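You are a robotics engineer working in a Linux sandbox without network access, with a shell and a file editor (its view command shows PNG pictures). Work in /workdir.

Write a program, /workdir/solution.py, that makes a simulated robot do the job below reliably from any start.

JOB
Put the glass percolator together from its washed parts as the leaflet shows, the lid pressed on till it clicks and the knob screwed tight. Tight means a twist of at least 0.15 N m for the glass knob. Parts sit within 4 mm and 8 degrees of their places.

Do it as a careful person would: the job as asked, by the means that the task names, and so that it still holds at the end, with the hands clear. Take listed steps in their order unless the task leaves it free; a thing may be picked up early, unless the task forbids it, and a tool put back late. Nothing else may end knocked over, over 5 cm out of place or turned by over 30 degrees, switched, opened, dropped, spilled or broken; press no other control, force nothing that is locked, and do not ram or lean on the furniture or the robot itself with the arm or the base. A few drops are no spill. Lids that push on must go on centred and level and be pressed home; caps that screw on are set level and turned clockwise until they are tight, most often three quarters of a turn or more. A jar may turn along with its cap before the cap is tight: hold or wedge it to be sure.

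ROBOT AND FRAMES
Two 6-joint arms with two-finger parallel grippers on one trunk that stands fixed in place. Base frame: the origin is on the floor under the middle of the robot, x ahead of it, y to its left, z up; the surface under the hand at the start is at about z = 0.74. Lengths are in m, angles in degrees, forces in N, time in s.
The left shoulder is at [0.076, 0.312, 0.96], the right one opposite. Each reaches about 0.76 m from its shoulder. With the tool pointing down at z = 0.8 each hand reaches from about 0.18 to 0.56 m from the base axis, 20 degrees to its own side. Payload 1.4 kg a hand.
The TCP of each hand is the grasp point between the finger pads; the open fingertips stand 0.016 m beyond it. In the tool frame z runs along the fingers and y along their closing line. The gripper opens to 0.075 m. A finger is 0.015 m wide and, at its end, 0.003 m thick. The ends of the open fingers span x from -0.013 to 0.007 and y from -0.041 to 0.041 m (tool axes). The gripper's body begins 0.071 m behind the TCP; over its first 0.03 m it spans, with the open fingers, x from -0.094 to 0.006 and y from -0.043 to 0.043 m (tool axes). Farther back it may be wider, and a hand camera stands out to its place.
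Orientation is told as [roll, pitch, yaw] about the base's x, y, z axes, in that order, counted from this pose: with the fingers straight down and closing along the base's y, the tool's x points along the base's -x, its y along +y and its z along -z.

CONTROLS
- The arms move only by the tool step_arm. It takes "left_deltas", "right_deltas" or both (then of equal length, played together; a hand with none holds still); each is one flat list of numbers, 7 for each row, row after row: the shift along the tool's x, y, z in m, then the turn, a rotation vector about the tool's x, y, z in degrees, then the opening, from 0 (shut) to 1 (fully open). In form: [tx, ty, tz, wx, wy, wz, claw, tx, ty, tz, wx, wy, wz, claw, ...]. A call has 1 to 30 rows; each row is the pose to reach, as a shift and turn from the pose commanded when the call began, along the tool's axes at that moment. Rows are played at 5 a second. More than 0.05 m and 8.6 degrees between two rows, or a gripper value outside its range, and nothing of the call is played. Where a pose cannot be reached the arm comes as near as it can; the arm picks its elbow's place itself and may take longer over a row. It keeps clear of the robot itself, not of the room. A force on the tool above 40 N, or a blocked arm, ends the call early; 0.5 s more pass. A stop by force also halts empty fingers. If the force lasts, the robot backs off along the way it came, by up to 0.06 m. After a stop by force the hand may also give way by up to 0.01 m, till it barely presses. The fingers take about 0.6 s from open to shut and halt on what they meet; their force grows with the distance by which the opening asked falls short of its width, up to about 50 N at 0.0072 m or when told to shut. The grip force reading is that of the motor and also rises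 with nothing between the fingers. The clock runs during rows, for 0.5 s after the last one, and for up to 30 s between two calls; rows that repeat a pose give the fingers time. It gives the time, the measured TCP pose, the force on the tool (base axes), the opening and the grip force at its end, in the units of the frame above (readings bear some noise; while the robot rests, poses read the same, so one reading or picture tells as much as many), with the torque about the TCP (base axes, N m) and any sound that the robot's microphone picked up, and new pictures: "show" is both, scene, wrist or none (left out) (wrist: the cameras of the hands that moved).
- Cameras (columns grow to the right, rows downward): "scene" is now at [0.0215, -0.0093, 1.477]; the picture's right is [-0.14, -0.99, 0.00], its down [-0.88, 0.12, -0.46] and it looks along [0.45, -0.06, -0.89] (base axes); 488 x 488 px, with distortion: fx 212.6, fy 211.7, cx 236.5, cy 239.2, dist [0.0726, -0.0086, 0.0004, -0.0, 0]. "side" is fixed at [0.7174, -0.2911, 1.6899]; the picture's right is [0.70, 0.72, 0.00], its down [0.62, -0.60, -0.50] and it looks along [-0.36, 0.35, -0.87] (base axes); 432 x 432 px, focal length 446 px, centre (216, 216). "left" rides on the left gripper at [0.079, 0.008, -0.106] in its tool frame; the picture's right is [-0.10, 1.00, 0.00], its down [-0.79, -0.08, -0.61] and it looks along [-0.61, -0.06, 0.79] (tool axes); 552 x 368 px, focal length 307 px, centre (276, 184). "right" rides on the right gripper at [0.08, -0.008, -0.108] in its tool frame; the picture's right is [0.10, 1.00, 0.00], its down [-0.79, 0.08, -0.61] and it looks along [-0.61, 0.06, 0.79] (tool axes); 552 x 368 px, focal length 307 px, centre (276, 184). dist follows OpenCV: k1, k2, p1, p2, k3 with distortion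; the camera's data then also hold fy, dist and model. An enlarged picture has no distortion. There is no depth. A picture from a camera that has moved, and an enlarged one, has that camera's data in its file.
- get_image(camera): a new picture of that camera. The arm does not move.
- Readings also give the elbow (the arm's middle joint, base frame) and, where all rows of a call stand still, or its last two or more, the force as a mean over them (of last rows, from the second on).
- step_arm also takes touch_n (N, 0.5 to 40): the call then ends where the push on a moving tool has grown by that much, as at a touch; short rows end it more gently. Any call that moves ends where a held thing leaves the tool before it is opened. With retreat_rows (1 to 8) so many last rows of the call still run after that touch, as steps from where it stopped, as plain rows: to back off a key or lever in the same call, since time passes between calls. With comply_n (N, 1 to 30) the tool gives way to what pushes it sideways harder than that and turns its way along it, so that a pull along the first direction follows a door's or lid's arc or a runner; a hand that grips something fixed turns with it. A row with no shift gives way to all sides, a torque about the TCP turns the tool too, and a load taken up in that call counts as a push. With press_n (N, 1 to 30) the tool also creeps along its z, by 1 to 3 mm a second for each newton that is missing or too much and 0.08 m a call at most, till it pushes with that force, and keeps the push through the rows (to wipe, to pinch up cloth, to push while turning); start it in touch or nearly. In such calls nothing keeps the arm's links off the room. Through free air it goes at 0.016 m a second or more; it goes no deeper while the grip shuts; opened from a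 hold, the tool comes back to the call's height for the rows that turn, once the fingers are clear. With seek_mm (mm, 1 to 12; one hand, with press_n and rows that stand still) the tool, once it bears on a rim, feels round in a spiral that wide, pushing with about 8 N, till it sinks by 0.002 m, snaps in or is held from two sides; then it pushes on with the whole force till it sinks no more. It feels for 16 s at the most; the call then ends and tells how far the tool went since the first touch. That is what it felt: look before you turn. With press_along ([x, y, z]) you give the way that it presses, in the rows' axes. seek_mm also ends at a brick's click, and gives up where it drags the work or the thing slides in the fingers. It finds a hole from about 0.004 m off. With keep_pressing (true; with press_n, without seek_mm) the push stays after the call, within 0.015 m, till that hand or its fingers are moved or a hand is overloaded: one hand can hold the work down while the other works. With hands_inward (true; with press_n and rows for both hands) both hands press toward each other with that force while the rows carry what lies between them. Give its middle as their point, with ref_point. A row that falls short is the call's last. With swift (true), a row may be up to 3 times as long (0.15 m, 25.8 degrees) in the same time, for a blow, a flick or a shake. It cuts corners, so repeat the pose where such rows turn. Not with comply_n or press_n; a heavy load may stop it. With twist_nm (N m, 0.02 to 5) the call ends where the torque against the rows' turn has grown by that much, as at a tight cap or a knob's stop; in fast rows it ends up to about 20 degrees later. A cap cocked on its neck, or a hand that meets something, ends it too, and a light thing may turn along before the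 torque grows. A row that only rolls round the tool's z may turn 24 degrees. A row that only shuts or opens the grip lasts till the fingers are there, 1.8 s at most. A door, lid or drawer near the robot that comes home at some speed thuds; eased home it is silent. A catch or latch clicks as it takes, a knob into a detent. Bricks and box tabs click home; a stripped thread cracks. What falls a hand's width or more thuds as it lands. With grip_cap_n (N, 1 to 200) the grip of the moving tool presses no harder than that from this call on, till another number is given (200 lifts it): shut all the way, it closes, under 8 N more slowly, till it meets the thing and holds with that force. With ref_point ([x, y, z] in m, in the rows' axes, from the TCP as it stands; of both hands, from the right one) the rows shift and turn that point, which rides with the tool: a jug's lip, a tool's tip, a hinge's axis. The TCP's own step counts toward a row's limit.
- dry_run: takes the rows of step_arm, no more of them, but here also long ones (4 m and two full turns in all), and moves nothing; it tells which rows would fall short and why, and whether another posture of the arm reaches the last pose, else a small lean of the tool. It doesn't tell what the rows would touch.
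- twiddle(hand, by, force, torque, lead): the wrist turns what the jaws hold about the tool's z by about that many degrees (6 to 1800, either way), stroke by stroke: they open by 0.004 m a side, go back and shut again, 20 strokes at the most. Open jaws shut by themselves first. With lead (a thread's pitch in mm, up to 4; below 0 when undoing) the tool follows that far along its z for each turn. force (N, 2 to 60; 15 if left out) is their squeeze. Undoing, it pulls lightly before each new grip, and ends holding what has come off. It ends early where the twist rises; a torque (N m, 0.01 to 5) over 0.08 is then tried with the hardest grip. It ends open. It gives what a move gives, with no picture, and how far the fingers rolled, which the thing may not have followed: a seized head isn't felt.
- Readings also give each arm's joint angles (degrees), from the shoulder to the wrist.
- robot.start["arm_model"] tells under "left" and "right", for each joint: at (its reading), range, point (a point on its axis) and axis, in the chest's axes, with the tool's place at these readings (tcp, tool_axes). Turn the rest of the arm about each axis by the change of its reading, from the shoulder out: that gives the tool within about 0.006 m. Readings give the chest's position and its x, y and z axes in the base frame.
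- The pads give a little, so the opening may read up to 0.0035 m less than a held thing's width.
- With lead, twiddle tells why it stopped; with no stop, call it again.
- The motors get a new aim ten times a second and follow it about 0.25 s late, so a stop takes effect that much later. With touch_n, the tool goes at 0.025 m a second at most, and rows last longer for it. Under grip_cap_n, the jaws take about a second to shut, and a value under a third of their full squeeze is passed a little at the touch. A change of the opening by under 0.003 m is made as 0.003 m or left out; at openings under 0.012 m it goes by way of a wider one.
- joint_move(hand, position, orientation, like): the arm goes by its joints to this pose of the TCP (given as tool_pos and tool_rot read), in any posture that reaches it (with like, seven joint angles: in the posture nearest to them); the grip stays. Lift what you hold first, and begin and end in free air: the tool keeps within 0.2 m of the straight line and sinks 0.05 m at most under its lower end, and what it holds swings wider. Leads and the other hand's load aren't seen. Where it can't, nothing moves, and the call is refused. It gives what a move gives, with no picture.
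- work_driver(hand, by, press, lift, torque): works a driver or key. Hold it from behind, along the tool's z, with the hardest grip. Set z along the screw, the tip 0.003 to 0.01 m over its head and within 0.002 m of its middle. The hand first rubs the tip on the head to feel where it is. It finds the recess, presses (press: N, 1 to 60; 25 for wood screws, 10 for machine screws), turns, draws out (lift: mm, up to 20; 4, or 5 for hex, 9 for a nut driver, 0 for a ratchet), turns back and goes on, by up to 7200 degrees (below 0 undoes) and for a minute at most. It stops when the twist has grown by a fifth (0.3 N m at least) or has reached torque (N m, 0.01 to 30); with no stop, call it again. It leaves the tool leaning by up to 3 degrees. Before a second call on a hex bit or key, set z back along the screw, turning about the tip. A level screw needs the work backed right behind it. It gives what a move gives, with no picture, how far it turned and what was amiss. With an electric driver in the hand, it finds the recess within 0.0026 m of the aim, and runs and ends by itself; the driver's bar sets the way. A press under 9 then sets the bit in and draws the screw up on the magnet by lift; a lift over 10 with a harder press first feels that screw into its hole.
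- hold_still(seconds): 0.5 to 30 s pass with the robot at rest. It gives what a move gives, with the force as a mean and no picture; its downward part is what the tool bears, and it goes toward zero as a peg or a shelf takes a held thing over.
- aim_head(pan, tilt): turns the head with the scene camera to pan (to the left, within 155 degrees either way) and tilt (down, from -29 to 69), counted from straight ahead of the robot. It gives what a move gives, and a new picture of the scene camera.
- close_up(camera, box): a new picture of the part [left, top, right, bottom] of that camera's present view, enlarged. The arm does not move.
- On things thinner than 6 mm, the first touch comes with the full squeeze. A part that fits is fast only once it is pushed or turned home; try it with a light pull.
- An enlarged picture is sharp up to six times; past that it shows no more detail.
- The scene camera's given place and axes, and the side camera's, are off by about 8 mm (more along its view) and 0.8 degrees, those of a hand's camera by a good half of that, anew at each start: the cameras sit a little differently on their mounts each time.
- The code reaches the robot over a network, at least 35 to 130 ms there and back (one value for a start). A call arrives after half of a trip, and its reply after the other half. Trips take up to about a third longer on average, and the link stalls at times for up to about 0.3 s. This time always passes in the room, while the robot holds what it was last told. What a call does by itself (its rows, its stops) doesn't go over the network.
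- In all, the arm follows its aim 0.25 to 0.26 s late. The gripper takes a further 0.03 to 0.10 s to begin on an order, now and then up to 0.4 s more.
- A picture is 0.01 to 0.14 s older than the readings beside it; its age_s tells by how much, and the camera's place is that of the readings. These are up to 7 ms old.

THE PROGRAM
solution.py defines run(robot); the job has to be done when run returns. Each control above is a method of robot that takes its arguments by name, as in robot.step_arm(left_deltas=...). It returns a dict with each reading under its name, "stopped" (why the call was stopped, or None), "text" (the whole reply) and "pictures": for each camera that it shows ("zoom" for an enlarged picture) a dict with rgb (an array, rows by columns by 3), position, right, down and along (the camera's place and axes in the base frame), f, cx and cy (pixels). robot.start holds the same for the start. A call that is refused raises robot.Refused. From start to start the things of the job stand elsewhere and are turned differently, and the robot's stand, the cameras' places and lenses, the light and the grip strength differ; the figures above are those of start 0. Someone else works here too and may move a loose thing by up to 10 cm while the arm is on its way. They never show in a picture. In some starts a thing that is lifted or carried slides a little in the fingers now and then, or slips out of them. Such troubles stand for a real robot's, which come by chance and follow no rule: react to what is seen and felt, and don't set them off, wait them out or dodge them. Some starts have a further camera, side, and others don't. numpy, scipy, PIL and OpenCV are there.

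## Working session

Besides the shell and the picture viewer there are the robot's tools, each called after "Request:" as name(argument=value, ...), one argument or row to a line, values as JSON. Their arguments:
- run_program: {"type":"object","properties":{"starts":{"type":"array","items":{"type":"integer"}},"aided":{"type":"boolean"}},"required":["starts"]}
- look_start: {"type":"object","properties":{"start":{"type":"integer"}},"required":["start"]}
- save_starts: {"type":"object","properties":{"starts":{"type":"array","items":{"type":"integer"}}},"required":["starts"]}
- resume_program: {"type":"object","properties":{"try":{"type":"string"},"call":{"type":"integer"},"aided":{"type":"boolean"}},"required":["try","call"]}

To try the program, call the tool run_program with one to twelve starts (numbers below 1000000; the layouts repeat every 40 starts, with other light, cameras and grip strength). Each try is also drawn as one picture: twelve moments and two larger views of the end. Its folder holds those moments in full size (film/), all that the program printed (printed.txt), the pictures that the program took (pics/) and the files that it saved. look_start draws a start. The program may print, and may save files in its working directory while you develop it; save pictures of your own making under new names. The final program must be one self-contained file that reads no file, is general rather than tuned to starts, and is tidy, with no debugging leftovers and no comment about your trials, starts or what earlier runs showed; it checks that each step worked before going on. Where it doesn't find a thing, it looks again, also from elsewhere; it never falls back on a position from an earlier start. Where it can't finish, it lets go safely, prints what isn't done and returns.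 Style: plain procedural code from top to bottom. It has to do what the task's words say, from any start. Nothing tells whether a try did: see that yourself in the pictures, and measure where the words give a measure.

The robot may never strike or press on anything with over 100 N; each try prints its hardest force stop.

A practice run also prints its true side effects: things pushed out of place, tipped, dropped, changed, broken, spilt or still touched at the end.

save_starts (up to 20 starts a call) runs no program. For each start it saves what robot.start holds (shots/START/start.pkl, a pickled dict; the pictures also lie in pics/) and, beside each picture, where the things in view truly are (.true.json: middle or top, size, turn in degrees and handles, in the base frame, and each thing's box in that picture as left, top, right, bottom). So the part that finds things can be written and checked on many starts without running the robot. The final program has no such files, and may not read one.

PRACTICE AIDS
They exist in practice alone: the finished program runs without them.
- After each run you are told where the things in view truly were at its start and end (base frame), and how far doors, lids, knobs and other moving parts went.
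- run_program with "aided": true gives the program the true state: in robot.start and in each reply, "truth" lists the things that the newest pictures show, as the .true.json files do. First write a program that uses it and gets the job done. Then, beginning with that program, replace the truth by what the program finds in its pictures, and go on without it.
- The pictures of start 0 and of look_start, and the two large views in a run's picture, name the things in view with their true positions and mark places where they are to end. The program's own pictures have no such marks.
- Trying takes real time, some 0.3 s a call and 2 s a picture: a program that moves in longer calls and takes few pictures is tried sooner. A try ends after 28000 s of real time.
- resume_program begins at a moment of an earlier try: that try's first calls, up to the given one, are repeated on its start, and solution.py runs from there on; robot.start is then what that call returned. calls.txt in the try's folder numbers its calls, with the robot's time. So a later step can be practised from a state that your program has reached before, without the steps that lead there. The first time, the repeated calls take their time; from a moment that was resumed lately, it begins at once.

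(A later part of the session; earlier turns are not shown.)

```bash
cd /workdir; cat src/g_pick.py
```

```text
# ---------------------------------------------------------------- taking a part

# The part's width where it is gripped, how high above its underside the fingertips go, and the squeeze in N.
GRIP = {STEM: (0.0078, 0.095, 30), SPRING: (0.013, 0.004, 10), COLLAR: (0.020, 0.0015, 20), BASKET: (0.0124, 0.024, 30),
        FILTER: (0.021, 0.006, 20), PLATE: (0.0176, 0.004, 20), LID: (0.028, 0.0195, 40), RING: (0.0045, -0.005, 12),
        KNOB: (0.038, 0.004, 30)}
GOOD = {POT: 0.42, STEM: 0.3, SPRING: 0.25, COLLAR: 0.45, BASKET: 0.45, FILTER: 0.55, PLATE: 0.45, LID: 0.45, RING: 0.55, KNOB: 0.35}
# For a part that has tipped over: the tilts at which it rests, where along its axis it is gripped and its width there,
# and from how far askew it falls into the next better rest.
TIPPED = {STEM: ((100,), 0.095, 0.0078, 22), SPRING: ((90,), 0.009, 0.013, 15), COLLAR: ((90,), 0.0045, 0.020, 45),
          BASKET: ((90, 180), 0.018, 0.060, 28), FILTER: ((131, 180), 0.001, 0.053, 65),
          PLATE: ((148, 180), 0.001, 0.059, 72), RING: ((24,), 0, 0.0045, 90), KNOB: ((90, 180), 0.010, 0.038, 25)}
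PAD, TIP = np.array([-0.001, 0, 0.011]), FINGER_OUTLINE[2] * [1, 0, 1] / 1000
RING_WALL = 0.0174
YAWS = np.arange(-105, 106, 15.0)


def standing(pose):
    return pose[2, 2] > 0.8


def heart(name):
    """The point on the part's axis round which the most of it lies."""
    return UP * min(SIZE[name][1] / 2, 0.018)


def lowest(name, rot):
    """How far the part reaches down from its origin when it is turned like this."""
    profile = MODELS[name]["profile"] if name != SPRING else np.array([[0.0065, 0], [0.0065, 0.018]])
    return (profile @ [-np.hypot(*rot[:2, 2]), rot[2, 2]]).min()


def resting(name, at, yaw, tilt):
    """The pose of a part that rests with its heart over that point and its top tilted toward that yaw."""
    rot = Rotation.from_euler("yz", [tilt, yaw], degrees=True).as_matrix()
    return frame(rot, at - np.r_[(rot @ heart(name))[:2], lowest(name, rot)])


def foot(name, pose, yaw=0.0):
    """The point that a grip of the part is reckoned from: the middle of its underside, if it stands."""
    ground = pose[2, 3] + lowest(name, pose[:3, :3])
    if name == RING:
        # On its blocks the ring has room beneath it. It is gripped a little inside of its wall's middle,
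        # so that it can only tip toward the far side.
        wall = pose[2, 3] - RING_WALL * level(yaw - 90) @ pose[:3, 2]
        ground = -np.inf if ground > TABLE + 0.016 else ground - 0.0005
        return np.r_[(pose[:3, 3] + 0.001 * level(yaw + 90))[:2], max(wall, ground - GRIP[name][1])]
    if standing(pose) or name not in TIPPED:
        return pose[:3, 3]
    at = carry(pose, UP * TIPPED[name][1])
    return np.r_[at[:2], max(at[2] - 0.007, ground + 0.0015) - GRIP[name][1]]


def grip_pose(name, at, yaw, pitch):
    """The tool's pose that grips the part when it stands at that point."""
    rot = attitude(yaw, pitch)
    pos = at - rot @ (PAD + [0.002, RING_WALL, 0] if name == RING else PAD)
    pos[..., 2] = at[..., 2] + GRIP[name][1] - (rot[..., 2, :] @ FINGER_OUTLINE[1:3].T / 1000).min(-1)
    return frame(rot, pos)


def wide_gap(name, stands=True):
    return GRIP[name][0] + (0.014 if name in (BASKET, RING) else 0.02) if stands else min(TIPPED[name][2] + 0.02, FULL_GAP)


def stand_off(name, at):
    """From where the hand comes to a part: from above, and from the front where the part is close to the robot."""
    return UP * (0.06 if name == STEM else 0.045) + level(0) * np.clip(0.26 - at[..., :1], 0, 0.04)


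def postures(world, arm, goals, away, gap, skip):
    """Joint angles for these tool poses, and a cost for each: it has to be reached, also so far away, with room round it."""
    shape, cost = goals.shape[:-2], np.full(goals.shape[:-2], np.inf)
    q, high = np.zeros(shape + (6,)), np.zeros(shape + (6,))
    ok = np.hypot(*np.moveaxis(carry(goals, np.array([[-0.044, 0, -0.17]]))[..., 0, :2] - arm["base"][:2], -1, 0)) < 0.6
    for poses, out in ((goals, q), (shifted(goals, away), high)):
        if ok.any():
            out[ok], miss = inverse(arm, poses[ok], None if out is q else q[ok])
            ok[ok] = miss < 0.001
    if ok.any():
        room = np.minimum(clearance(world, arm, q[ok], gap, None, skip), clearance(world, arm, high[ok], gap, None, skip))
        straight = np.maximum(45 - np.minimum(q[ok][:, 2], high[ok][:, 2]), 0)
        cost[ok] = np.abs(q[ok][:, 5]) / 100 + (straight / 12) ** 2 + crowding(room)
    return q, cost


def vantage(world, arm, goals, points, aside, gap):
    """Joint angles from which the hand's camera takes in these points and so much round them, and the hand hides few
    of them: for the first of these tool poses that will do, or for one that is farther back or leans less."""
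    poses, cost = [], []
    for rank, goal in enumerate(goals):
        for back in (0, 0.025, 0.05, 0.08):
            for lean in (0, 10, 20):
                poses.append(frame(turn(goal[:3, 1] * np.radians(lean)) @ goal[:3, :3], goal[:3, 3] - back * np.cross(goal[:3, 1], UP)))
                cost.append(0.3 * rank + back / 0.06 + lean / 15)
    q, miss = inverse(arm, np.array(poses))
    around = (points[:, None] + aside * level(np.arange(0, 360, 90))).reshape(-1, 3)
    own = [carry(arm["grasp"], MODELS[arm["held"]]["at"])] if arm["held"] else []
    hulls = [ConvexHull(corners).equations for corners in hand_bodies(gap) + own]
    for k, pose in enumerate(poses):
        uv = project(dict(arm["lens"], camera=pose @ arm["mount"]), around)[0]
        hidden = np.any([behind_hull(planes, carry(np.linalg.inv(pose), points), arm["mount"][:3, 3]) for planes in hulls], 0)
        cost[k] += min(np.maximum(np.maximum(-uv, uv - arm["lens"]["size"]), 0).max() / 15, 20) + 12 * hidden.mean() ** 2
    cost += np.minimum(crowding(clearance(world, arm, q, gap, load(arm))), 50) + 1000 * (miss > 0.002)
    if cost.min() > 50:
        raise Trouble("the %s hand has no room to look" % arm["hand"])
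    return q[cost.argmin()]


def spun(pose, step):
    return [pose @ frame(turn(UP * np.radians(angle)), np.zeros(3)) for angle in range(0, 360, step)]


def look(arm, name, pose, aside, solids=()):
    """Find the part near that pose in a new picture. Gives its pose, the share of it that was found, and the covariance."""
    m = MODELS[name]
    pic = snap(arm, carry(pose, m["at"][m["at"][:, 2] > 0.1] if name == POT else m["at"]), aside + 0.003)
    pic["solids"] = solids
    if name == SPRING:
        return locate(m, spun(pose, 30), pic, aside, aside, spin=20)
    found = locate(m, [pose], pic, aside, aside)
    if aside > 0.01 and found[1] < GOOD[name] + 0.15:
        middle = carry(pose, m["at"].mean(0))
        rots = turn(level(np.arange(0, 360, 45)) * np.radians(4))
        again = locate(m, frame(rots, middle - rots @ middle) @ pose, pic, aside, aside, 8)
        return max(found, again, key=lambda x: x[1])
    # Of two fits that are about as good, the one that is nearer to what was expected is kept.
    near = fit(m, pose, [pic], (0.01, 0.01, 0.01, 6, 6, 0.01), reaches=(4, 3, 2, 2))
    return near if near[1] > found[1] - 0.05 else found


def look_tipped(arm, name, at, aside):
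    """Find the part near that point where it may have tipped over, at any angle."""
    pic = snap(arm, at[None] + heart(name), aside + max(SIZE[name]))
    poses = [resting(name, at, yaw, tilt) for tilt in TIPPED[name][0]
             for yaw in range(0, 180 if name == SPRING else 360, 360 if tilt == 180 else 5 if name == STEM else 10)]
    if name == SPRING:
        return locate(MODELS[name], [each for pose in poses for each in spun(pose, 90)], pic, aside, 0, 10, spin=30)
    return locate(MODELS[name], poses, pic, aside, 0, 12)


def reach(arm, goal, **options):
    """Move the tool in a straight line to that pose, or as near to it as the joints allow."""
    now = tool_pose(arm)
    share = np.linspace(0, 1, 2 + int(np.linalg.norm(goal[:3, 3] - now[:3, 3]) / 0.012))[1:, None]
    line = frame(turn(share * turn_of(goal[:3, :3] @ now[:3, :3].T)) @ now[:3, :3], now[:3, 3] + share * (goal[:3, 3] - now[:3, 3]))
    path, miss = inverse(arm, line, joints(arm), 1.0)
    if miss.max() > 0.015:
        raise Trouble("the %s hand does not reach so far" % arm["hand"])
    glide(arm, path, **options)


def rise(arm, by, **options):
    reach(arm, shifted(tool_pose(arm), UP * by), **options)


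def settle(arm, point, goal, aside, deep):
    """Bring a point that rides with the tool to the goal, within so much aside and so much in height."""
    for _ in range(3):
        miss = goal - carry(tool_pose(arm), point)
        if np.hypot(*miss[:2]) < aside and abs(miss[2]) < deep:
            break
        tolerance = np.array([aside * 80, deep * 110, 9, aside * 150, 9, 9])
        creep(arm, way_to(arm, point, goal, [0, 1, 3]), tolerance)


def check_grip(arm):
    """See how the part lies in the fingers."""
    name = arm["held"]
    if arm["opening"] < GRIP[name][0] * 0.6 - 0.002:
        raise Trouble("the %s is not in the fingers" % name)
    pose, score, _ = look(arm, name, tool_pose(arm) @ arm["grasp"], 0.004)
    if score < GOOD[name] + 0.08:
        pose, score, _ = max((pose, score, _), look(arm, name, tool_pose(arm) @ arm["grasp"], 0.02), key=lambda x: x[1])
    if score < GOOD[name] * 0.7:
        raise Trouble("the %s is not to be seen in the fingers" % name)
    arm["grasp"] = np.linalg.inv(tool_pose(arm)) @ pose


def on_table(arm, name, pose):
    """A fit that puts the part well under the table's top has the wrong scale: bring it up along the line of sight."""
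    under = TABLE - pose[2, 3] - lowest(name, pose[:3, :3])
    sight = carry(pose, heart(name)) - carry(tool_pose(arm), arm["mount"][:3, 3])
    return shifted(pose, sight * under / sight[2]) if under > 0.011 else pose


def sight(world, arm, name):
    """Find the part from where the hand is about to take it, and note where it stands or lies."""
    pose, rough = world["parts"][name], name in world["rough"]
    aside = unsure(arm, pose[:3, 3]) + 0.008 * rough
    seen, score, cov = look(arm, name, pose, aside)
    if name in TIPPED and score < GOOD[name] + 0.2 * rough:
        at = carry(pose, heart(name))
        tipped = look_tipped(arm, name, np.r_[at[:2], rests_on(world, None, at)], aside)
        seen, score, cov = tipped if tipped[1] > score + 0.03 else (seen, score, cov)
    if score < GOOD[name]:
        world["not at"].append((name, pose[:3, 3]))
        del world["parts"][name]
        raise Trouble("the %s is not where it was" % name)
    if min(seen[2, 2], pose[2, 2]) > 0.98:
        seen = learn(arm, seen, cov, pose[:3, 3], 12 if rough else 3)
    world["parts"][name] = on_table(arm, name, seen)
    world["rough"].discard(name)
    return world["parts"][name]


def sight_again(arm, name, pose):
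    """Find the part from close by. Near the robot its platform may hide half of it."""
    seen, score, _ = look(arm, name, pose, 0.006)
    if score < GOOD[name] + 0.15:
        wider = look(arm, name, pose, 0.015)
        seen, score, _ = wider if wider[1] > score + 0.03 else (seen, score, _)
    if score < GOOD[name] * (0.85 if pose[0, 3] > 0.24 else 0.5):
        raise Trouble("the %s is not under the hand" % name)
    return on_table(arm, name, seen)


def grip(arm, name, pose):
    """Shut the fingers on the part that is at this pose. They draw it to their middle."""
    set_gap(arm, 0, grip_cap_n=GRIP[name][2])
    send(arm, [arm["aim"]] * 3)
    grasp = np.linalg.inv(tool_pose(arm)) @ pose
    centring = RING_WALL * (name == RING) - carry(grasp, UP * (GRIP[name][1] + 0.006))[1]
    arm["held"], arm["grasp"] = name, shifted(grasp, [0, centring, 0])


def pick(world, arm, name, yaw, pitch):
    """Take the part and lift it. Gives False, with nothing touched, if it turns out to lie otherwise than was thought."""
    before = world["parts"][name]
    at, gap = foot(name, before, yaw), wide_gap(name, standing(before))
    above = shifted(grip_pose(name, at, yaw, pitch), stand_off(name, at))
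    points, wider = carry(before, MODELS[name]["at"][::9]), min(gap + 0.015, FULL_GAP)
    world["failed"].append((arm["hand"], yaw, pitch))
    travel(world, arm, vantage(world, arm, [above], points, unsure(arm, at) / 2, wider), wider)
    seen = sight(world, arm, name)
    if standing(seen) != standing(before) or not standing(seen) and angle_between(seen[:3, 2], before[:3, 2]) > 30:
        world["failed"].pop()
        return False
    if 0.25 < np.hypot(*seen[:2, 2]) and not standing(seen):
        yaw += (heading(seen[:3, 2]) - yaw + 90) % 180 - 90
    goal = grip_pose(name, foot(name, seen, yaw), yaw, pitch)
    above = shifted(goal, stand_off(name, at))
    if np.linalg.norm(above - tool_pose(arm)) > 0.2 or np.hypot(*(above - tool_pose(arm))[:2, 3]) > 0.015:
        reach(arm, above)
    for height in (SIZE[name][1] - GRIP[name][1] + 0.005 if standing(seen) else 0.02, 0):
        goal = shifted(grip_pose(name, foot(name, seen, yaw), yaw, pitch), UP * height)
        reach(arm, goal, gap=gap, pace=0.5, free=height > 0)
        if height == 0:
            settle(arm, PAD, carry(goal, PAD), 0.001, 0.003)
        seen = sight_again(arm, name, seen)
    goal = grip_pose(name, foot(name, seen, yaw), yaw, pitch)
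    settle(arm, PAD, carry(goal, PAD), 0.001 if name == RING else 0.0015, 0.0015)
    grip(arm, name, seen)
    del world["parts"][name]
    world["not at"], world["over pot"] = [], None
    rise(arm, 0.015, pace=0.5)
    reach(arm, shifted(goal, stand_off(name, at)))
    check_grip(arm)
    world["failed"] = []
    return True


def let_go(arm, gap):
    set_gap(arm, gap)
    arm["held"] = None


def put_down(world, arm, at, yaw, pitch):
    """Set the held part on the table at that point."""
    name, rot = arm["held"], attitude(yaw, pitch)
    axis = rot @ arm["grasp"][:3, 2]
    if abs(axis[2]) > 0.8:
        askew = turn_of(swing(axis, UP * np.sign(axis[2])))
        rot = turn(askew * min(1, np.radians(5) / np.linalg.norm(askew))) @ rot
    held = frame(rot, np.zeros(3)) @ arm["grasp"]
    low = min(held[2, 3] + lowest(name, held[:3, :3]), (FINGER_OUTLINE @ rot[2]).min() / 1000)
    goal = frame(rot, at - np.r_[carry(held, heart(name))[:2], low])
    travel(world, arm, inverse(arm, shifted(goal, UP * 0.03))[0])
    reach(arm, shifted(goal, UP * -0.003), pace=0.3, free=False)
    note("down", name)
    held = tool_pose(arm) @ arm["grasp"]
    let_go(arm, min(arm["opening"] + (0.014 if name in (BASKET, RING) else 0.02), FULL_GAP))
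    tilt = min(angle_between(held[:3, 2], way) for way in ((UP, -UP) if name in (SPRING, COLLAR) else (UP,)))
    rest = 0 if name not in TIPPED or tilt < TIPPED[name][3] + 10 else TIPPED[name][0][0]
    world["parts"][name] = resting(name, np.r_[carry(held, heart(name))[:2], TABLE], heading(held[:3, 2]), rest)
    world["rough"].add(name)
    rise(arm, max(0.04, TABLE + max(SIZE[name]) + 0.035 - tool_pose(arm)[2, 3]), pace=0.5)
```

```bash
cd /workdir; cat src/h_place.py src/i_knob.py
```

```text
# ---------------------------------------------------------------- setting a part in its place

STEM_TOP, NECK_TOP = 0.146, 0.157
# Heights above the table: of what the part has to go over, and of its underside when it is let go and when seated.
PLACE = {STEM: (0.132, 0.005, 0.004), SPRING: (STEM_TOP, 0.075, 0.062), COLLAR: (STEM_TOP, 0.083, 0.080),
         BASKET: (STEM_TOP, 0.092, 0.089), FILTER: (STEM_TOP, 0.098, 0.091), PLATE: (STEM_TOP, 0.127, 0.125),
         LID: (STEM_TOP, 0.127, 0.125), RING: (0.163, 0.161, 0.143), KNOB: (NECK_TOP, 0.1525, 0.147)}
# These have room at first, and have to be lined up only at this height: with the pot's floor, the basket's tube, the pot's rim.
NARROWS = {STEM: 0.03, FILTER: 0.125, LID: SIZE[POT][1]}
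THREADED = (SPRING, COLLAR, BASKET, FILTER, PLATE)
HOVER, RING_BIAS = 0.007, 0.001


def release_height(name, pitch):
    """How low the part can be brought before it is let go, without the fingers meeting the pot's rim."""
    loose = PLACE[name][1]
    if name in (LID, RING, KNOB):
        return loose
    corners = both_fingers(np.array([FINGER_BODIES[0][4:], FINGER_WAIST, FINGER_BODIES[1][4:5] + FINGER_BODIES[1][6:]]), GRIP[name][0] + 0.008)[0]
    edges = np.vstack([np.linspace(corners[0, 1], corners[1, 1]), np.linspace(corners[1, 1], corners[2, 1]),
                       np.linspace(corners[0, 3], corners[1, 3]), np.linspace(corners[1, 3], corners[2, 3])])
    points = carry(grip_pose(name, np.array([0, 0, loose]), 0, pitch), edges / 1000)
    return loose + max(0, 0.134 - points[np.hypot(*points[:, :2].T) > 0.04, 2].min())


def best_place(world, arm, name, pitch):
    """The best yaw to set the part into the pot with, and its cost."""
    pot = world["parts"][POT][:3, 3]
    yaws = heading(pot - arm["base"]) + YAWS
    entry, loose = PLACE[name][0], release_height(name, pitch)
    goals = grip_pose(name, pot + UP * loose, yaws, pitch)
    cost = postures(world, arm, goals, UP * (entry + 0.025 - loose), GRIP[name][0] + 0.006, (POT, name))[1]
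    return yaws[cost.argmin()], cost.min()


def stack_solids(world, pot, skip=None):
    return [(MODELS[POT]["profile"], pot)] + [(MODELS[name]["profile"], pot @ pose) for name, pose in world["stack"].items()
                                              if name not in (skip, SPRING)]


def held_solid(arm):
    return [(MODELS[arm["held"]]["profile"], tool_pose(arm) @ arm["grasp"])] if arm["held"] not in (None, SPRING) else []


def see_pot(world, arm, aside):
    """Find the pot in the hand's camera by its rim, or by its lid once that is on."""
    known, lift = world["parts"][POT], UP * PLACE[LID][2]
    name = LID if LID in world["stack"] else POT
    solids = held_solid(arm) + [(MODELS[part]["profile"], known @ pose) for part, pose in world["stack"].items() if part in (RING, KNOB)]
    for window in (aside, aside + 0.012):
        seen, score, cov = look(arm, name, shifted(known, lift) if name == LID else known, window, solids)
        if score > GOOD[name]:
            break
    else:
        raise Trouble("the pot is not where it was")
    lever = np.eye(6)
    if name == POT:
        lever[:3, 3:] = np.cross(np.eye(3), -lift)
        seen = seen @ upright(lift)
    if aside > 0.01:
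        seen = learn(arm, seen, lever @ cov @ lever.T, known[:3, 3] + lift)
    world["parts"][POT] = frame(known[:3, :3], seen[:3, 3] - lift)


def come_to_pot(world, arm, goals, gap=None):
    """Move to one of these tool poses, or near it, and find the pot from there."""
    top = world["parts"][POT][:3, 3] + UP * SIZE[POT][1]
    rim = top + SIZE[POT][0] * level(np.arange(0, 360, 15))
    travel(world, arm, vantage(world, arm, goals, rim, unsure(arm, top) / 2, gap or arm["opening"]), gap)
    if arm["held"]:
        check_grip(arm)
    see_pot(world, arm, unsure(arm, top))


def see_stacked(world, arm, name, slack, above=0.0):
    """Measure how a part stands in the pot: in its seat, or up to so much above it. Gives the share of it that was found."""
    pot, m = world["parts"][POT], MODELS[name]
    pose = pot @ world["stack"][name]
    points = carry(pose, m["at"][m["at"][:, 2] > 0.1] if name == STEM else m["at"])
    pic = snap(arm, np.vstack([points, points + UP * above]), 0.006)
    pic["solids"] = stack_solids(world, pot, name) + held_solid(arm)
    guesses = [pose] + [shifted(pose, pic["camera"][:3, :2] @ shift * project(pic, pose[:3, 3])[1] / pic["f"])
                        for _, shift in slide(m, pose, pic, 40)]
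    guesses += [shifted(pose, UP * height) for height in np.arange(0.004, above, 0.004)]
    guesses = [each for guess in guesses for each in spun(guess, 90 if name == SPRING else 360)]
    pose, score, _ = max((fit(m, guess, [pic], slack, pot @ upright(UP * PLACE[name][2]) if above == 0 else guess) for guess in guesses),
                         key=lambda x: x[1])
    if score > 0.2:
        world["stack"][name] = np.linalg.inv(pot) @ pose
    return score


def see_stem(world, arm):
    return see_stacked(world, arm, STEM, (0.001, 0.001, 0.0004, 0.7, 0.7, 0.01))


def check_seat(world, arm, name, yaw, pitch):
    """See whether a part has slid down the stem to its seat. One that hangs above it is taken hold of, to be set anew.
    Gives whether it was to be seen."""
    seat = PLACE[name][2]
    score = see_stacked(world, arm, name, (0.0015, 0.0015, 0.004, 3, 3, 20 if name == SPRING else 0.01), STEM_TOP - seat + 0.004)
    pose = world["parts"][POT] @ world["stack"][name]
    if score > GOOD[name] + 0.1 * (name == SPRING) and world["stack"][name][2, 3] > max(seat + 0.004, release_height(name, pitch) - 0.003):
        goal = grip_pose(name, pose[:3, 3], yaw, pitch)
        reach(arm, frame(goal[:3, :3], np.r_[goal[:2, 3], tool_pose(arm)[2, 3]]), gap=GRIP[name][0] + 0.008, pace=0.5)
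        reach(arm, goal, pace=0.3, free=False)
        grip(arm, name, pose)
        del world["stack"][name]
        raise Trouble("the %s hangs above its seat" % name)
    world["stack"][name] = upright(UP * seat)
    return score > GOOD[name]


def target(world, name, height):
    """The point at that height on the axis that the part has to follow, and the way of that axis."""
    guide = world["parts"][POT] @ (world["stack"][STEM] if name in THREADED else np.eye(4))
    return carry(guide, UP * (world["parts"][POT][2, 3] + height - guide[2, 3])), guide[:3, 2]


def hold_at(arm, at, axis, yaw):
    """The tool's pose that holds the part's underside at that point, along that axis."""
    if arm["held"] == RING:
        axis = turn(level(yaw) * np.radians(-4)) @ axis
    held = tool_pose(arm) @ arm["grasp"]
    rot = swing(held[:3, 2], axis) @ tool_pose(arm)[:3, :3]
    rot = turn(axis * np.radians((yaw - heading(rot[:, 1]) + 270) % 360 - 180)) @ rot
    return frame(rot, at - rot @ arm["grasp"][:3, 3])


def line_up(world, arm, name, yaw, entry):
    """Bring the part over its place, so that a turn of the shoulder alone will thread it on at that height."""
    enough = {STEM: 0.002, LID: 0.0008, KNOB: 0.0009}.get(name, 0.0006)
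    reach(arm, hold_at(arm, *target(world, name, entry + HOVER), yaw), pace=0.5)
    for _ in range(10):
        check_grip(arm)
        see_pot(world, arm, 0.005)
        at, axis = target(world, name, entry)
        if name == RING:
            # Squeezed at its wall and seen at a slant, the ring looks nearer than it is.
            at = at - RING_BIAS * level(yaw)
        held = tool_pose(arm) @ arm["grasp"]
        step = way_to(arm, arm["grasp"][:3, 3], at, [0, 1, 3])
        miss = np.abs(step[[0, 3]] * [0.0075, 0.0043]).max()
        note("line", name, step=step[[0, 1, 3]], miss=miss * 1000, q=arm["q"])
        if held[2, 3] < at[2] + 0.002 or angle_between(held[:3, 2], axis) > (8 if name == RING else 3.5):
            rise(arm, 0.012, pace=0.5)
            reach(arm, hold_at(arm, *target(world, name, entry + HOVER), yaw), pace=0.3)
        elif miss < enough:
            return
        else:
            creep(arm, step * [1, 0, 1, 1, 1, 1], np.array([0.04, 9, 9, 0.09, 9, 9]))
    if miss > enough + 0.001:
        raise Trouble("the %s cannot be lined up" % name)


def height_of(world, arm):
    """How high the held part's underside is above the pot's."""
    return (tool_pose(arm) @ arm["grasp"])[2, 3] - world["parts"][POT][2, 3]


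def sink(world, arm, height):
    """Lower the held part to that height by the shoulder alone, pressing with a few newtons at most. Did it get there?"""
    start = arm["q"] + arm["sag"]
    name = arm["held"]
    step = way_to(arm, arm["grasp"][:3, 3], target(world, name, height)[0], [0, 1, 3])[1]
    shoulder = np.eye(6)[1]
    for lead in (0.7, 1.0, 1.3, 1.6):
        aims = [start + shoulder * (lead * arm["friction"][1] + share * step) for share in (0.3, 0.6, 0.8, 1, 1, 1)]
        send(arm, aims[0 if lead < 1 else 3:])
        if height_of(world, arm) < height + 0.002:
            break
    send(arm, [arm["q"] + arm["sag"]])
    return height_of(world, arm) < height + 0.003


def press_lid(arm):
    """Press the lid down, harder step by step, till it clicks."""
    middle = carry(arm["grasp"], UP * 0.025)
    for force in (6, 10, 14, 17, 20, 23, 26, 29):
        press(arm, middle, force)
        if "snap" in arm["heard"] or "click" in arm["heard"]:
            break
    press(arm, middle, 0)
    note("pressed", LID, force=force)
    if "snap" not in arm["heard"] and "click" not in arm["heard"]:
        raise Trouble("the lid does not click")


def see_knob(world, arm):
    """How far the knob stands above its seat, or None where it does not stand level on the lid."""
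    score = see_stacked(world, arm, KNOB, (0.001, 0.001, 0.004, 4, 4, 0.01), 0.01)
    knob, world["stack"][KNOB] = world["stack"][KNOB], upright(UP * PLACE[KNOB][2])
    return knob[2, 3] - PLACE[KNOB][2] if score > GOOD[KNOB] and angle_between(knob[:3, 2], UP) < 8 else None


def see_ring(world, arm):
    """Find the ring flat on the lid or caught aslant on its neck. Gives its pose and the share of it that was found."""
    pot, m = world["parts"][POT], MODELS[RING]
    pic = snap(arm, pot[None, :3, 3] + UP * 0.15, 0.03)
    pic["solids"] = stack_solids(world, pot, RING)
    flat = fit(m, pot @ upright(UP * PLACE[RING][2]), [pic], (0.0015, 0.0015, 0.0008, 1.5, 1.5, 0.01))
    guesses = [pot @ frame(turn(level(way) * np.radians(tilt)), UP * height)
               for way in range(0, 360, 20) for tilt, height in ((15, 0.151), (23, 0.152), (31, 0.1525))]
    caught = max([fit(m, guess, [pic], (0.002, 0.002, 0.004, 6, 6, 0.01)) for guess in guesses]
                 + [locate(m, guesses, pic, 0.006, 0, 12)], key=lambda x: x[1])
    note("ring", RING, flat=flat[1], caught=caught[1], height=(caught[0] - pot)[2, 3] * 1000, tilt_=np.degrees(caught[0][:2, 2]))
    return (flat if flat[1] > caught[1] - 0.05 else caught)[:2]


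def seat_ring(world, arm, yaw, pitch):
    """Where the ring has caught on the lid's neck, push its high side down with the fingertips till it lies flat.
    Gives whether it is on the lid at all."""
    for depth in (0.006, 0.008, 0.010, 0.007, 0.009, 0.011, 0.012, 0.008, None):
        for aside in (0, 30, -30):
            rot = attitude(yaw + aside, pitch)
            reach(arm, frame(rot, world["parts"][POT][:3, 3] + UP * 0.19 - rot @ TIP), gap=0.05)
            see_pot(world, arm, 0.005)
            ring, score = see_ring(world, arm)
            if score > 0.4:
                break
        else:
            return False
        pot = world["parts"][POT][:3, 3]
        if ring[2, 3] - pot[2] < PLACE[RING][2] + 0.002:
            return True
        if depth is None:
            raise Trouble("the ring does not go down")
        out = -unit(ring[:3, 2] * [1, 1, 0])
        high = ring[:3, 3] + RING_WALL * unit(out - ring[:3, 2] * (out @ ring[:3, 2])) + ring[:3, 2] * SIZE[RING][1]
        start = np.r_[high[:2], max(high[2], pot[2] + NECK_TOP) + 0.005]
        reach(arm, frame(rot, start - rot @ TIP), gap=0.002, pace=0.5)
        settle(arm, TIP, start, 0.0008, 0.002)
        reach(arm, frame(rot, np.r_[(pot + 0.019 * out)[:2], high[2] - depth] - rot @ TIP), pace=0.3, free=False)
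        rise(arm, 0.02, pace=0.5)


def held_pitch(arm):
    """The hand's pitch when the part that it holds is upright."""
    return np.degrees(np.arctan2(arm["grasp"][0, 2], -arm["grasp"][2, 2]))


def viewpoint(world, arm, name):
    """The yaw and pitch at which this hand works best on the part in the pot."""
    places = [best_place(world, arm, name, pitch) for pitch in PLACE_PITCHES]
    k = (np.array(places)[:, 1] + slant_cost(PLACE_PITCHES)).argmin()
    return places[k][0], PLACE_PITCHES[k]


def in_place(world, arm, name):
    """See with the hand, which is above the pot, whether the part is where it belongs."""
    if name == STEM:
        return see_stem(world, arm) > 0.25
    if name == KNOB:
        return see_knob(world, arm) is not None
    yaw, pitch = viewpoint(world, arm, name)
    return seat_ring(world, arm, yaw, pitch) if name == RING else check_seat(world, arm, name, yaw, pitch)


def place(world, arm, name):
    """Set the held part in its place and let it go."""
    world["over pot"], pitch = name, held_pitch(arm)
    yaw = best_place(world, arm, name, pitch)[0]
    entry, loose, seat = PLACE[name][0], release_height(name, pitch), PLACE[name][2]
    aside = level(yaw + 90) * (SIZE[name][0] + 0.015) * (1 if arm["hand"] == "left" else -1)
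    above = world["parts"][POT][:3, 3] + UP * (entry + 0.025)
    come_to_pot(world, arm, [hold_at(arm, above + side * aside, UP, yaw) for side in (1, -1, 0)])
    if name in THREADED:
        see_stem(world, arm)
    above = target(world, name, entry + 0.02)
    reach(arm, hold_at(arm, *above, yaw), pace=0.7)
    if name in NARROWS:
        settle(arm, arm["grasp"][:3, 3], above[0], 0.0015, 0.01)
        entry = NARROWS[name]
    if name == RING:
        # The finger inside the ring comes down on the lid's neck.
        loose = NECK_TOP + (tool_pose(arm) @ arm["grasp"])[2, 3] - carry(tool_pose(arm), FINGER_OUTLINE / 1000)[:, 2].min()
        entry = loose + 0.001
    line_up(world, arm, name, yaw, entry)
    arm["heard"] = ""
    entered = sink(world, arm, max(entry - 0.006, loose))
    note("entered", name, ok=entered)
    if entered and loose < entry - 0.006:
        reach(arm, hold_at(arm, *target(world, name, loose), yaw), pace=0.3, free=False)
    note("lowered", name)
    if not entered or height_of(world, arm) > loose + 0.015:
        raise Trouble("the %s does not go on" % name)
    if name == LID:
        press_lid(arm)
    let_go(arm, GRIP[name][0] + 0.008)
    world["stack"][name] = upright(UP * seat)
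    rise(arm, 0.03 + max(STEM_TOP - loose - GRIP[name][1], 0), pace=0.5)
    note("released", name)
    see_pot(world, arm, 0.004)
    if name in THREADED:
        see_stem(world, arm)
        check_seat(world, arm, name, yaw, pitch)
    elif name != LID and not in_place(world, arm, name):
        del world["stack"][name]
        raise Trouble("the %s is not in its place" % name)


# ---------------------------------------------------------------- screwing the knob tight

TIGHT, MOST_TURN = 0.15, 1700
LIGHT_PRESS, HARD_PRESS = 16, 27


def twist(arm, by, force):
    """Turn the held knob clockwise about the vertical while pressing on it. Gives the torque that this took."""
    start, middle = tool_pose(arm), carry(arm["grasp"], UP * 0.01)
    centre = carry(start, middle)
    turns = turn(np.outer(np.radians(np.linspace(0, by, 4)[1:]), -UP))
    shove(arm, frame(turns, centre - turns @ centre) @ start, middle, force)
    now, reply = tool_pose(arm), arm["reply"]
    lever = now[:3, 3] - carry(now, middle)
    return (reply[arm["hand"] + "_torque"] + np.cross(lever, reply.get(arm["hand"] + "_mean force", arm["force"])))[2]


def grip_knob(world, arm, yaw, pitch):
    """Turn the open hand round the knob to that yaw and grip it."""
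    height = PLACE[KNOB][1] - 0.001
    now = heading(tool_pose(arm)[:3, 1]) - 90
    yaws = np.linspace(yaw + (now - yaw + 180) % 360 - 180, yaw, 8)
    glide(arm, inverse(arm, grip_pose(KNOB, world["parts"][POT][:3, 3] + UP * (height + 0.003), yaws, pitch), joints(arm), 1.0)[0], pace=0.8)
    see_pot(world, arm, 0.006)
    at = world["parts"][POT][:3, 3] + UP * height
    settle(arm, PAD, carry(grip_pose(KNOB, at, yaw, pitch), PAD), 0.001, 0.0012)
    set_gap(arm, 0, grip_cap_n=200)
    send(arm, [arm["aim"]] * 2)
    if arm["opening"] < GRIP[KNOB][0] - 0.007:
        raise Trouble("the knob is not in the fingers")
    arm["grasp"] = np.linalg.inv(tool_pose(arm)) @ upright(at)


def best_stroke(world):
    """The arm and pitch that turn the knob best, and the yaws between which they can."""
    at, strokes = world["parts"][POT][:3, 3] + UP * PLACE[KNOB][1], []
    for arm in world["arms"].values():
        yaws = heading(at - arm["base"]) + YAWS
        for pitch in (-10, -16, -22, -28, -34):
            cost = postures(world, arm, grip_pose(KNOB, at, yaws, pitch), UP * 0.02, wide_gap(KNOB), (POT, KNOB))[1]
            strokes += [(cost[k:k + steps + 1].max() + 6 / steps - pitch / 20, arm, pitch, yaws[k + steps], yaws[k])
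                        for steps in (8, 6, 4, 2) for k in range(len(yaws) - steps)]
    best = min(strokes, key=lambda x: x[0])
    if best[0] == np.inf:
        raise Trouble("the hand has no room to turn the knob")
    return best[1:]


def stroke(arm, by, idle, stiff):
    """Turn the knob by up to so much, step by step, and note the torque of each step as idle or as stiff.
    While the knob is stiff it is pressed hard, so that lid and pot stay put. Gives True once it is tight."""
    force = 0
    while by > 0:
        want, step = (HARD_PRESS, 6.0) if stiff else (LIGHT_PRESS, 12.0)
        if force != want:
            force = want
            press(arm, PAD, force)
        torque = twist(arm, step, force)
        extra = torque - np.median(idle) if len(idle) > 4 else 0.0
        note("twist", KNOB, by=by, torque=torque, extra=extra, force=force)
        by -= step
        if extra > 0.08:
            stiff.append(extra)
        else:
            idle.append(torque)
            stiff.clear()
        if len(stiff) > 3 and np.mean(stiff[-3:]) > TIGHT + 0.05 or len(stiff) > 9 and np.mean(np.sort(stiff)[-4:]) > TIGHT:
            return True
    return False


def screw_knob(world):
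    """Run the knob down stroke by stroke till it is tight."""
    arm, pitch, first, last = best_stroke(world)
    note("stroke", KNOB, left=arm["hand"] == "left", pitch=pitch, first=first, last=last)
    park(world, arm["other"])
    at = world["parts"][POT][:3, 3] + UP * PLACE[KNOB][1]
    come_to_pot(world, arm, [grip_pose(KNOB, at + UP * 0.035, (first + last) / 2, pitch)], wide_gap(KNOB))
    for height in (0.035, 0.004):
        reach(arm, grip_pose(KNOB, world["parts"][POT][:3, 3] + UP * (PLACE[KNOB][1] + height), (first + last) / 2, pitch), pace=0.5)
    idle, stiff, tight = arm["idle"], arm["stiff"], False
    for _ in range(int(MOST_TURN / (first - last))):
        grip_knob(world, arm, first, pitch)
        tight = stroke(arm, first - last, idle, stiff)
        press(arm, PAD, 0)
        set_gap(arm, wide_gap(KNOB))
        if tight or len(stiff) > 30:
            break
    rise(arm, 0.035, pace=0.5)
    if not tight:
        raise Trouble("the knob does not get tight")
    see_pot(world, arm, 0.006)
    above = see_knob(world, arm)
    note("tight", KNOB)
    if above is not None and above > 0.002:
        stiff.clear()
        raise Trouble("the knob is stiff before it is down")
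```

```bash
cd /workdir; cat src/j_route.py src/k_main.py
```

```text
# ---------------------------------------------------------------- which hand takes a part where

PLACE_PITCHES = np.array([-10.0, -16, -22, -28, -34, -40])
PITCHES = np.r_[-46, PLACE_PITCHES[::-1], 0, 10, 20, 28, 36]


def slant_cost(pitch):
    return np.abs(pitch + 22) / 14 + np.maximum(-34 - pitch, 0) / 8


def retry_cost(world, arm, yaws, pitches):
    """The cost of coming at a part in a way that has failed before."""
    return sum(1.5 * np.exp(-((yaws - yaw) / 20) ** 2 - ((pitches - pitch) / 20) ** 2)
               for hand, yaw, pitch in world["failed"] if hand == arm["hand"])


def grip_costs(world, arm, name, at, pitches, yaws=None, stands=True):
    """For a part at each of these points: the best yaw of the hand at each pitch, and its cost."""
    yaws = heading(at - arm["base"])[:, None] + YAWS if yaws is None else np.broadcast_to(yaws, (len(at), len(yaws)))
    goals = grip_pose(name, at[:, None, None], yaws[:, None], pitches[:, None])
    cost = postures(world, arm, goals, stand_off(name, at)[:, None, None], wide_gap(name, stands), (name,))[1]
    if name == RING and world["board"] is not None:
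        x, y, _ = np.moveaxis(np.abs(carry(np.linalg.inv(world["board"]), carry(goals, PAD[None])[..., 0, :])), -1, 0)
        cost += 6 * np.maximum(1 - (np.hypot(x - BLOCKS, np.maximum(y - 0.028, 0)) / RING_WALL) ** 2, 0) ** 2
    cost += retry_cost(world, arm, yaws[:, None], pitches[:, None])
    return np.take_along_axis(yaws, cost.argmin(2), 1), cost.min(2)


def room_on_table(world, name, spots):
    """How far each of these points on the table is from everything but the part itself."""
    stand = posts(world, (name,))
    room = (np.linalg.norm(spots[:, None, :2] - stand[:, :2], axis=2) - stand[:, 2]).min(1)
    if world["board"] is not None:
        room = np.minimum(room, box_distance(carry(np.linalg.inv(world["board"]), spots), *BOARD))
    for pose, low, high in world["boxes"]:
        room = np.minimum(room, box_distance(carry(np.linalg.inv(pose), spots), low, high) - 0.03)
    return room


def place_costs(world, name):
    costs = {hand: np.array([best_place(world, arm, name, pitch)[1] for pitch in PLACE_PITCHES]) + slant_cost(PLACE_PITCHES)
             for hand, arm in world["arms"].items()}
    if min(cost.min() for cost in costs.values()) == np.inf:
        raise Trouble("no hand reaches the pot")
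    return costs


def rate_spots(world, name, near):
    """The free places on the table, and for each the cost of taking the part there and on from there into the pot."""
    spots = world["spots"][room_on_table(world, name, world["spots"]) > SIZE[name][0] + 0.03]
    places = place_costs(world, name)
    onward = np.full(len(spots), np.inf)
    for hand, arm in world["arms"].items():
        best = np.argsort(places[hand] + 0.01 * slant_cost(PLACE_PITCHES))[:2] if places[hand].min() < np.inf else [2]
        cost = grip_costs(world, arm, name, spots, PLACE_PITCHES[best])[1]
        onward = np.minimum(onward, (cost + np.minimum(places[hand][best], 12)).min(1))
    if onward.min(initial=np.inf) == np.inf:
        raise Trouble("there is no room to set the %s down" % name)
    return spots[onward < np.inf], (onward + 1.5 * np.linalg.norm(spots - near, axis=1))[onward < np.inf]


def best_spot(world, arm, name, pitch, spots, onward):
    """The cost of setting the part down at the best of these places, and that place with the hand's yaw and pitch there."""
    yaws, cost = (x[:, 0] for x in grip_costs(world, arm, name, spots, np.array([pitch])))
    k = (cost + onward).argmin()
    return cost[k] + onward[k], (spots[k], yaws[k], pitch)


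def moves_standing(world, name):
    """The ways to take a standing part: into the pot or, where that is awkward, first to a better place."""
    at, places = world["parts"][name][:3, 3], place_costs(world, name)
    takes = [(arm, *(x[0] for x in grip_costs(world, arm, name, at[None], PITCHES))) for arm in world["arms"].values()]
    moves = [(cost[PITCHES == pitch][0] + onward, arm, yaws[PITCHES == pitch][0], pitch, None)
             for arm, yaws, cost in takes for pitch, onward in zip(PLACE_PITCHES, places[arm["hand"]])]
    if min(move[0] for move in moves) > 2.5:
        spots, onward = rate_spots(world, name, at)
        for arm, yaws, cost in takes:
            cost = cost + slant_cost(PITCHES) + 1
            for k in np.argsort(cost)[:min(2, np.isfinite(cost).sum())]:
                value, goal = best_spot(world, arm, name, PITCHES[k], spots, onward)
                moves.append((cost[k] + value, arm, yaws[k], PITCHES[k], goal))
    return moves


def moves_tipped(world, name):
    """The ways to take a part that has tipped over: to turn it up, or first to lay it where there is room for that."""
    pose, (rests, _, _, askew) = world["parts"][name], TIPPED[name]
    at, tilt, moves = foot(name, pose), angle_between(pose[:3, 2], UP), []
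    spots, onward = rate_spots(world, name, at)
    flat = tilt > 170
    for arm in world["arms"].values():
        for way in (1, -1):
            along = None if flat else heading(way * pose[:3, 2])[None]
            yaws, cost = (x[0] for x in grip_costs(world, arm, name, at[None], PITCHES, along, False))
            for sign in (1, -1) if flat or name in (SPRING, COLLAR) else (way,):
                wanted = PITCHES - sign * (tilt - 90 * flat)
                pitches = np.clip(wanted, PITCHES[0], PITCHES[-1])
                total = cost + np.where(np.abs(wanted - pitches) < askew, 4 * np.abs(wanted - pitches) / askew, np.inf)
                for k in np.argsort(total)[:min(2, np.isfinite(total).sum())]:
                    value, goal = best_spot(world, arm, name, pitches[k], spots, onward)
                    moves.append((total[k] + value, arm, yaws[k], PITCHES[k], goal))
            k = (cost + slant_cost(PITCHES)).argmin()
            if cost[k] < np.inf:
                roomy = 20 + 20 * np.abs(np.hypot(*(spots - arm["base"])[:, :2].T) - 0.42)
                value, goal = best_spot(world, arm, name, PITCHES[k], spots, roomy)
                moves.append((cost[k] + value, arm, yaws[k], PITCHES[k], goal))
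    return moves


def summit(name, pose):
    """The point on top of the part, above its heart."""
    return np.r_[carry(pose, heart(name))[:2], pose[2, 3] - lowest(name, -pose[:3, :3])]


def drag_plan(world, name):
    """The best way to slide the part toward the middle of the table: the arm, the tool's turn, the point of the
    shut fingertips that bears on the part, and the shift."""
    top, plans = summit(name, world["parts"][name]), []
    shifts = np.vstack([length * level(np.arange(0, 360, 15)) for length in (0.04, 0.06, 0.085)])
    room = room_on_table(world, name, (top * [1, 1, 0] + UP * TABLE + np.linspace(0, shifts, 8)).reshape(-1, 3)).reshape(8, -1)
    gain = np.hypot(*(top - [0.4, 0, 0])[:2]) - np.hypot(*(top + shifts - [0.4, 0, 0]).T[:2])
    worth = 80 * gain - crowding(room[2:].min(0) - min(SIZE[name][0], room[0, 0]))
    shifts, worth = shifts[np.argsort(-worth)[:6]], np.sort(worth)[::-1][:6]
    corners = np.vstack(both_fingers(FINGER_BODIES[0][4:], 0)) / 1000
    for arm in world["arms"].values():
        bearing = heading(top - arm["base"])
        for lean in (-35, -20, 0, 30, 40, 46, 52, 58):
            rots = turn(level(bearing - 90) * np.radians(lean)) @ attitude(bearing + YAWS, 0)
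            weights = np.exp(-rots[:, 2] @ corners.T / 0.001)
            tips = weights @ corners / weights.sum(1, keepdims=True)
            goals = frame(rots, top - (rots @ tips[..., None])[..., 0])
            cost = postures(world, arm, shifted(goals, np.vstack([0 * UP, shifts])[:, None]), 0.04 * UP, 0.0, (name,))[1]
            rails = carry(goals, np.array(RAILS) / 1000)[..., 2].min(1) - TABLE
            cost = cost[0] + cost[1:] + crowding(rails) - worth[:, None] + retry_cost(world, arm, bearing + YAWS, -lean)
            k, j = np.unravel_index(cost.argmin(), cost.shape)
            plans.append((cost[k, j], arm, rots[j], tips[j], shifts[k], (arm["hand"], bearing + YAWS[j], -lean)))
    best = min(plans, key=lambda x: x[0])
    if best[0] == np.inf or worth[0] < 0:
        if name in world["rough"]:
            world["not at"].append((name, world["parts"][name][:3, 3]))
        raise Trouble("no hand can take the %s where it is" % name)
    world["failed"].append(best[5])
    note("route", name, drag=best[0], left=best[1]["hand"] == "left", how=np.array(best[5][1:]), shift=best[4])
    return best[1:5]


def drag(world, name):
    """Slide a part that no hand can take to where one can, with the shut fingertips pressed lightly on its top."""
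    arm, rot, tip, shift = drag_plan(world, name)
    pose = world["parts"][name]
    park(world, arm["other"])
    above = frame(rot, summit(name, pose) + 0.04 * UP - rot @ tip)
    travel(world, arm, vantage(world, arm, [above], carry(pose, MODELS[name]["at"][::9]), unsure(arm, pose[:3, 3]) / 2, 0.002), 0.002)
    pose = sight(world, arm, name)
    for height in (0.02, 0.008):
        reach(arm, frame(rot, summit(name, pose) + height * UP - rot @ tip), pace=0.5)
        pose = sight_again(arm, name, pose)
    settle(arm, tip, summit(name, pose) + 0.005 * UP, 0.002, 0.004)
    reach(arm, frame(rot, summit(name, pose) - 0.003 * UP - rot @ tip), pace=0.3, free=False)
    press(arm, tip, 4)
    note("touch", name)
    start = tool_pose(arm)
    shove(arm, shifted(start, np.linspace(0 * UP, shift, 16)[1:]), tip, 5)
    note("dragged", name)
    press(arm, tip, 0)
    world["parts"][name] = shifted(pose, (carry(tool_pose(arm), tip) - carry(start, tip)) * [1, 1, 0])
    world["rough"].add(name)
    rise(arm, 0.04, pace=0.5)


def route(world, name):
    """The next move for a part on the table: the arm, its yaw and pitch to take it with, and where it goes.
    That is None for the pot; else it is a point on the table, with the hand's yaw and pitch there.
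    Gives None where no hand can take the part."""
    tipped = name in TIPPED and not standing(world["parts"][name])
    best = min(moves_tipped(world, name) if tipped else moves_standing(world, name), key=lambda x: x[0], default=[np.inf])
    if best[0] == np.inf:
        return None
    note("route", name, cost=best[0], left=best[1]["hand"] == "left", yaw=best[2], pitch=best[3], goal=np.r_[best[4][0], best[4][1:]] if best[4] else 0)
    return best[1:]


# ---------------------------------------------------------------- the job

MOST_TROUBLES = 8


def back_off(world):
    """Bring both hands up clear of the work, and note it if a part has left the fingers."""
    for arm in world["arms"].values():
        if not arm["held"] and arm["gap"] < arm["opening"] - 0.002:
            set_gap(arm, arm["opening"] + 0.01)
        centres, radii = body_balls(arm, joints(arm), arm["opening"], load(arm))
        by = TABLE + 0.18 - (centres[:, 2] - radii).min()
        if by > 0:
            goal = shifted(tool_pose(arm), stand_off(None, tool_pose(arm)[:3, 3]) * [1, 1, 0])
            rises = inverse(arm, shifted(goal, np.outer(np.linspace(0, by, 9)[1:], UP)), joints(arm), 1.0)[0]
            glide(arm, rises, pace=0.5)
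        if arm["blocked"]:
            take_up_aim(arm)
            world["margin"] += 0.003
        if arm["held"] and arm["opening"] < 0.001:
            let_go(arm, 0.03)


def hand_views(world):
    """Look at the table with the hands, beginning with the strip that the robot's own body hides from its head."""
    table = world["table"].copy()
    edge, last = np.rint((VIEW_HIGH[0] - np.array([0.26, 0.152])) * VIEW_SCALE).astype(int)
    table[edge:last] = table[edge]
    for x in (0.155, 0.38):
        for y in (0.16, 0.44, -0.16, -0.44):
            arm = world["arms"]["left" if y > 0 else "right"]
            corners = np.array([[x + dx, y + dy, TABLE] for dy in (-0.15, 0, 0.15) for dx in (0, 0.13)])
            goals = [frame(attitude(0, pitch), [x + ahead, y, 0.94]) for pitch in (15, 0) for ahead in (0.07, 0.1)]
            park(world, arm["other"])
            gap = None if arm["held"] else 0.01
            travel(world, arm, vantage(world, arm, goals, corners, 0, gap or arm["opening"]), gap)
            tiles = [snap(arm, corners[:4], 0.02), snap(arm, corners[2:], 0.02), snap(arm, corners + [0.13, 0, 0], 0.02)]
            yield from_above(tiles, table)


def fell_into_place(world, name):
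    """Look whether a part that has left the fingers above the pot has ended up where it belongs."""
    costs = place_costs(world, name)
    arm = world["arms"][min(costs, key=lambda hand: costs[hand].min())]
    park(world, arm["other"])
    come_to_pot(world, arm, [frame(attitude(*viewpoint(world, arm, name)), world["parts"][POT][:3, 3] + UP * 0.21)], 0.05)
    world["stack"][name] = upright(UP * PLACE[name][2])
    if not in_place(world, arm, name):
        del world["stack"][name]
    return name in world["stack"]


def search(world, name):
    """Find a part that the head camera does not show: it may be hidden, or have fallen into the pot."""
    if name == world["over pot"] != LID and fell_into_place(world, name):
        return
    spots = []
    for pic in hand_views(world):
        if POT in world["parts"]:
            pic["table"] &= cv2.dilate(covered(pic, POT, world["parts"][POT]), disc(0.015)) == 0
        found, taken = find_parts(world, pic, loose_parts(world))
        if name in found:
            spots = [found[name]]
            break
        spots += [upright(at) for at in odd_spots(world, pic, taken, name)[:1]]
    if not spots:
        world["not at"] = []
        raise Trouble("the %s is nowhere to be seen" % name)
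    world["parts"][name] = spots[0]
    world["rough"].add(name)


def set_aside(world, arm):
    """Set the held part down on the table, where it will be easy to take again."""
    name, pitch = arm["held"], np.clip(held_pitch(arm), PITCHES[0], PITCHES[-1])
    put_down(world, arm, *best_spot(world, arm, name, pitch, *rate_spots(world, name, tool_pose(arm)[:3, 3]))[1])


def advance(world, name, anew):
    """Make the next move with this part: into the pot, or first to a better place on the table.
    With anew, a part that is still in the hand is set down to be gripped afresh."""
    for arm in world["arms"].values():
        if arm["held"]:
            awkward = not -45 < held_pitch(arm) < -5 or best_place(world, arm, name, held_pitch(arm))[1] > 6
            return set_aside(world, arm) if anew or awkward else place(world, arm, name)
    if name not in world["parts"]:
        return search(world, name)
    move = route(world, name)
    if move is None:
        return drag(world, name)
    arm, yaw, pitch, goal = move
    park(world, arm["other"])
    if pick(world, arm, name, yaw, pitch):
        return put_down(world, arm, *goal) if goal else place(world, arm, name)


def finish_step(world, name):
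    """Go on with one part till it is in its place. After any trouble, back off and look at everything again."""
    troubles = 0
    for _ in range(3 * MOST_TROUBLES):
        try:
            if world["stale"]:
                back_off(world)
                survey(world)
                world["stale"] = False
            if POT not in world["parts"]:
                search(world, POT)
            if name not in world["stack"]:
                advance(world, name, troubles % 2 == 0)
            if name in world["stack"]:
                return screw_knob(world) if name == KNOB else None
        except Trouble as trouble:
            print("%s: %s" % (name, trouble))
            troubles, world["stale"] = troubles + 1, True
            if troubles == MOST_TROUBLES:
                break
    raise Trouble("the %s could not be fitted" % name)


def clear_hands(world):
    """Set down what is still held, and fold both arms away."""
    for _ in range(3):
        try:
            back_off(world)
            for arm in world["arms"].values():
                if arm["held"]:
                    set_aside(world, arm)
            for arm in world["arms"].values():
                park(world, arm)
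            return
        except Trouble as trouble:
            print("while clearing the hands: %s" % trouble)


def new_world(robot):
    """All that is known of the work. parts holds the poses of the pot and the loose parts, and stack those of the
    fitted parts in the pot's frame; rough names the parts whose place is only guessed."""
    arms = {hand: new_arm(robot, hand) for hand in HANDS}
    for hand, other in zip(HANDS, HANDS[::-1]):
        arms[hand]["other"] = arms[other]
    for arm in arms.values():
        ready_arm(arm)
    return {"robot": robot, "arms": arms, "parts": {}, "stack": {}, "rough": set(), "boxes": [], "board": None,
            "spots": np.zeros((0, 3)), "not at": [], "failed": [], "over pot": None, "margin": 0.016, "stale": True}


def run(robot):
    world, to_do = new_world(robot), list(ORDER)
    try:
        for arm in world["arms"].values():
            find_mount(arm)
        while to_do:
            finish_step(world, to_do[0])
            print("fitted: the %s" % to_do.pop(0))
    except Trouble as trouble:
        print("giving up: %s" % trouble)
    clear_hands(world)
    print("not done: " + ", ".join(to_do) if to_do else "The percolator is put together.")
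```

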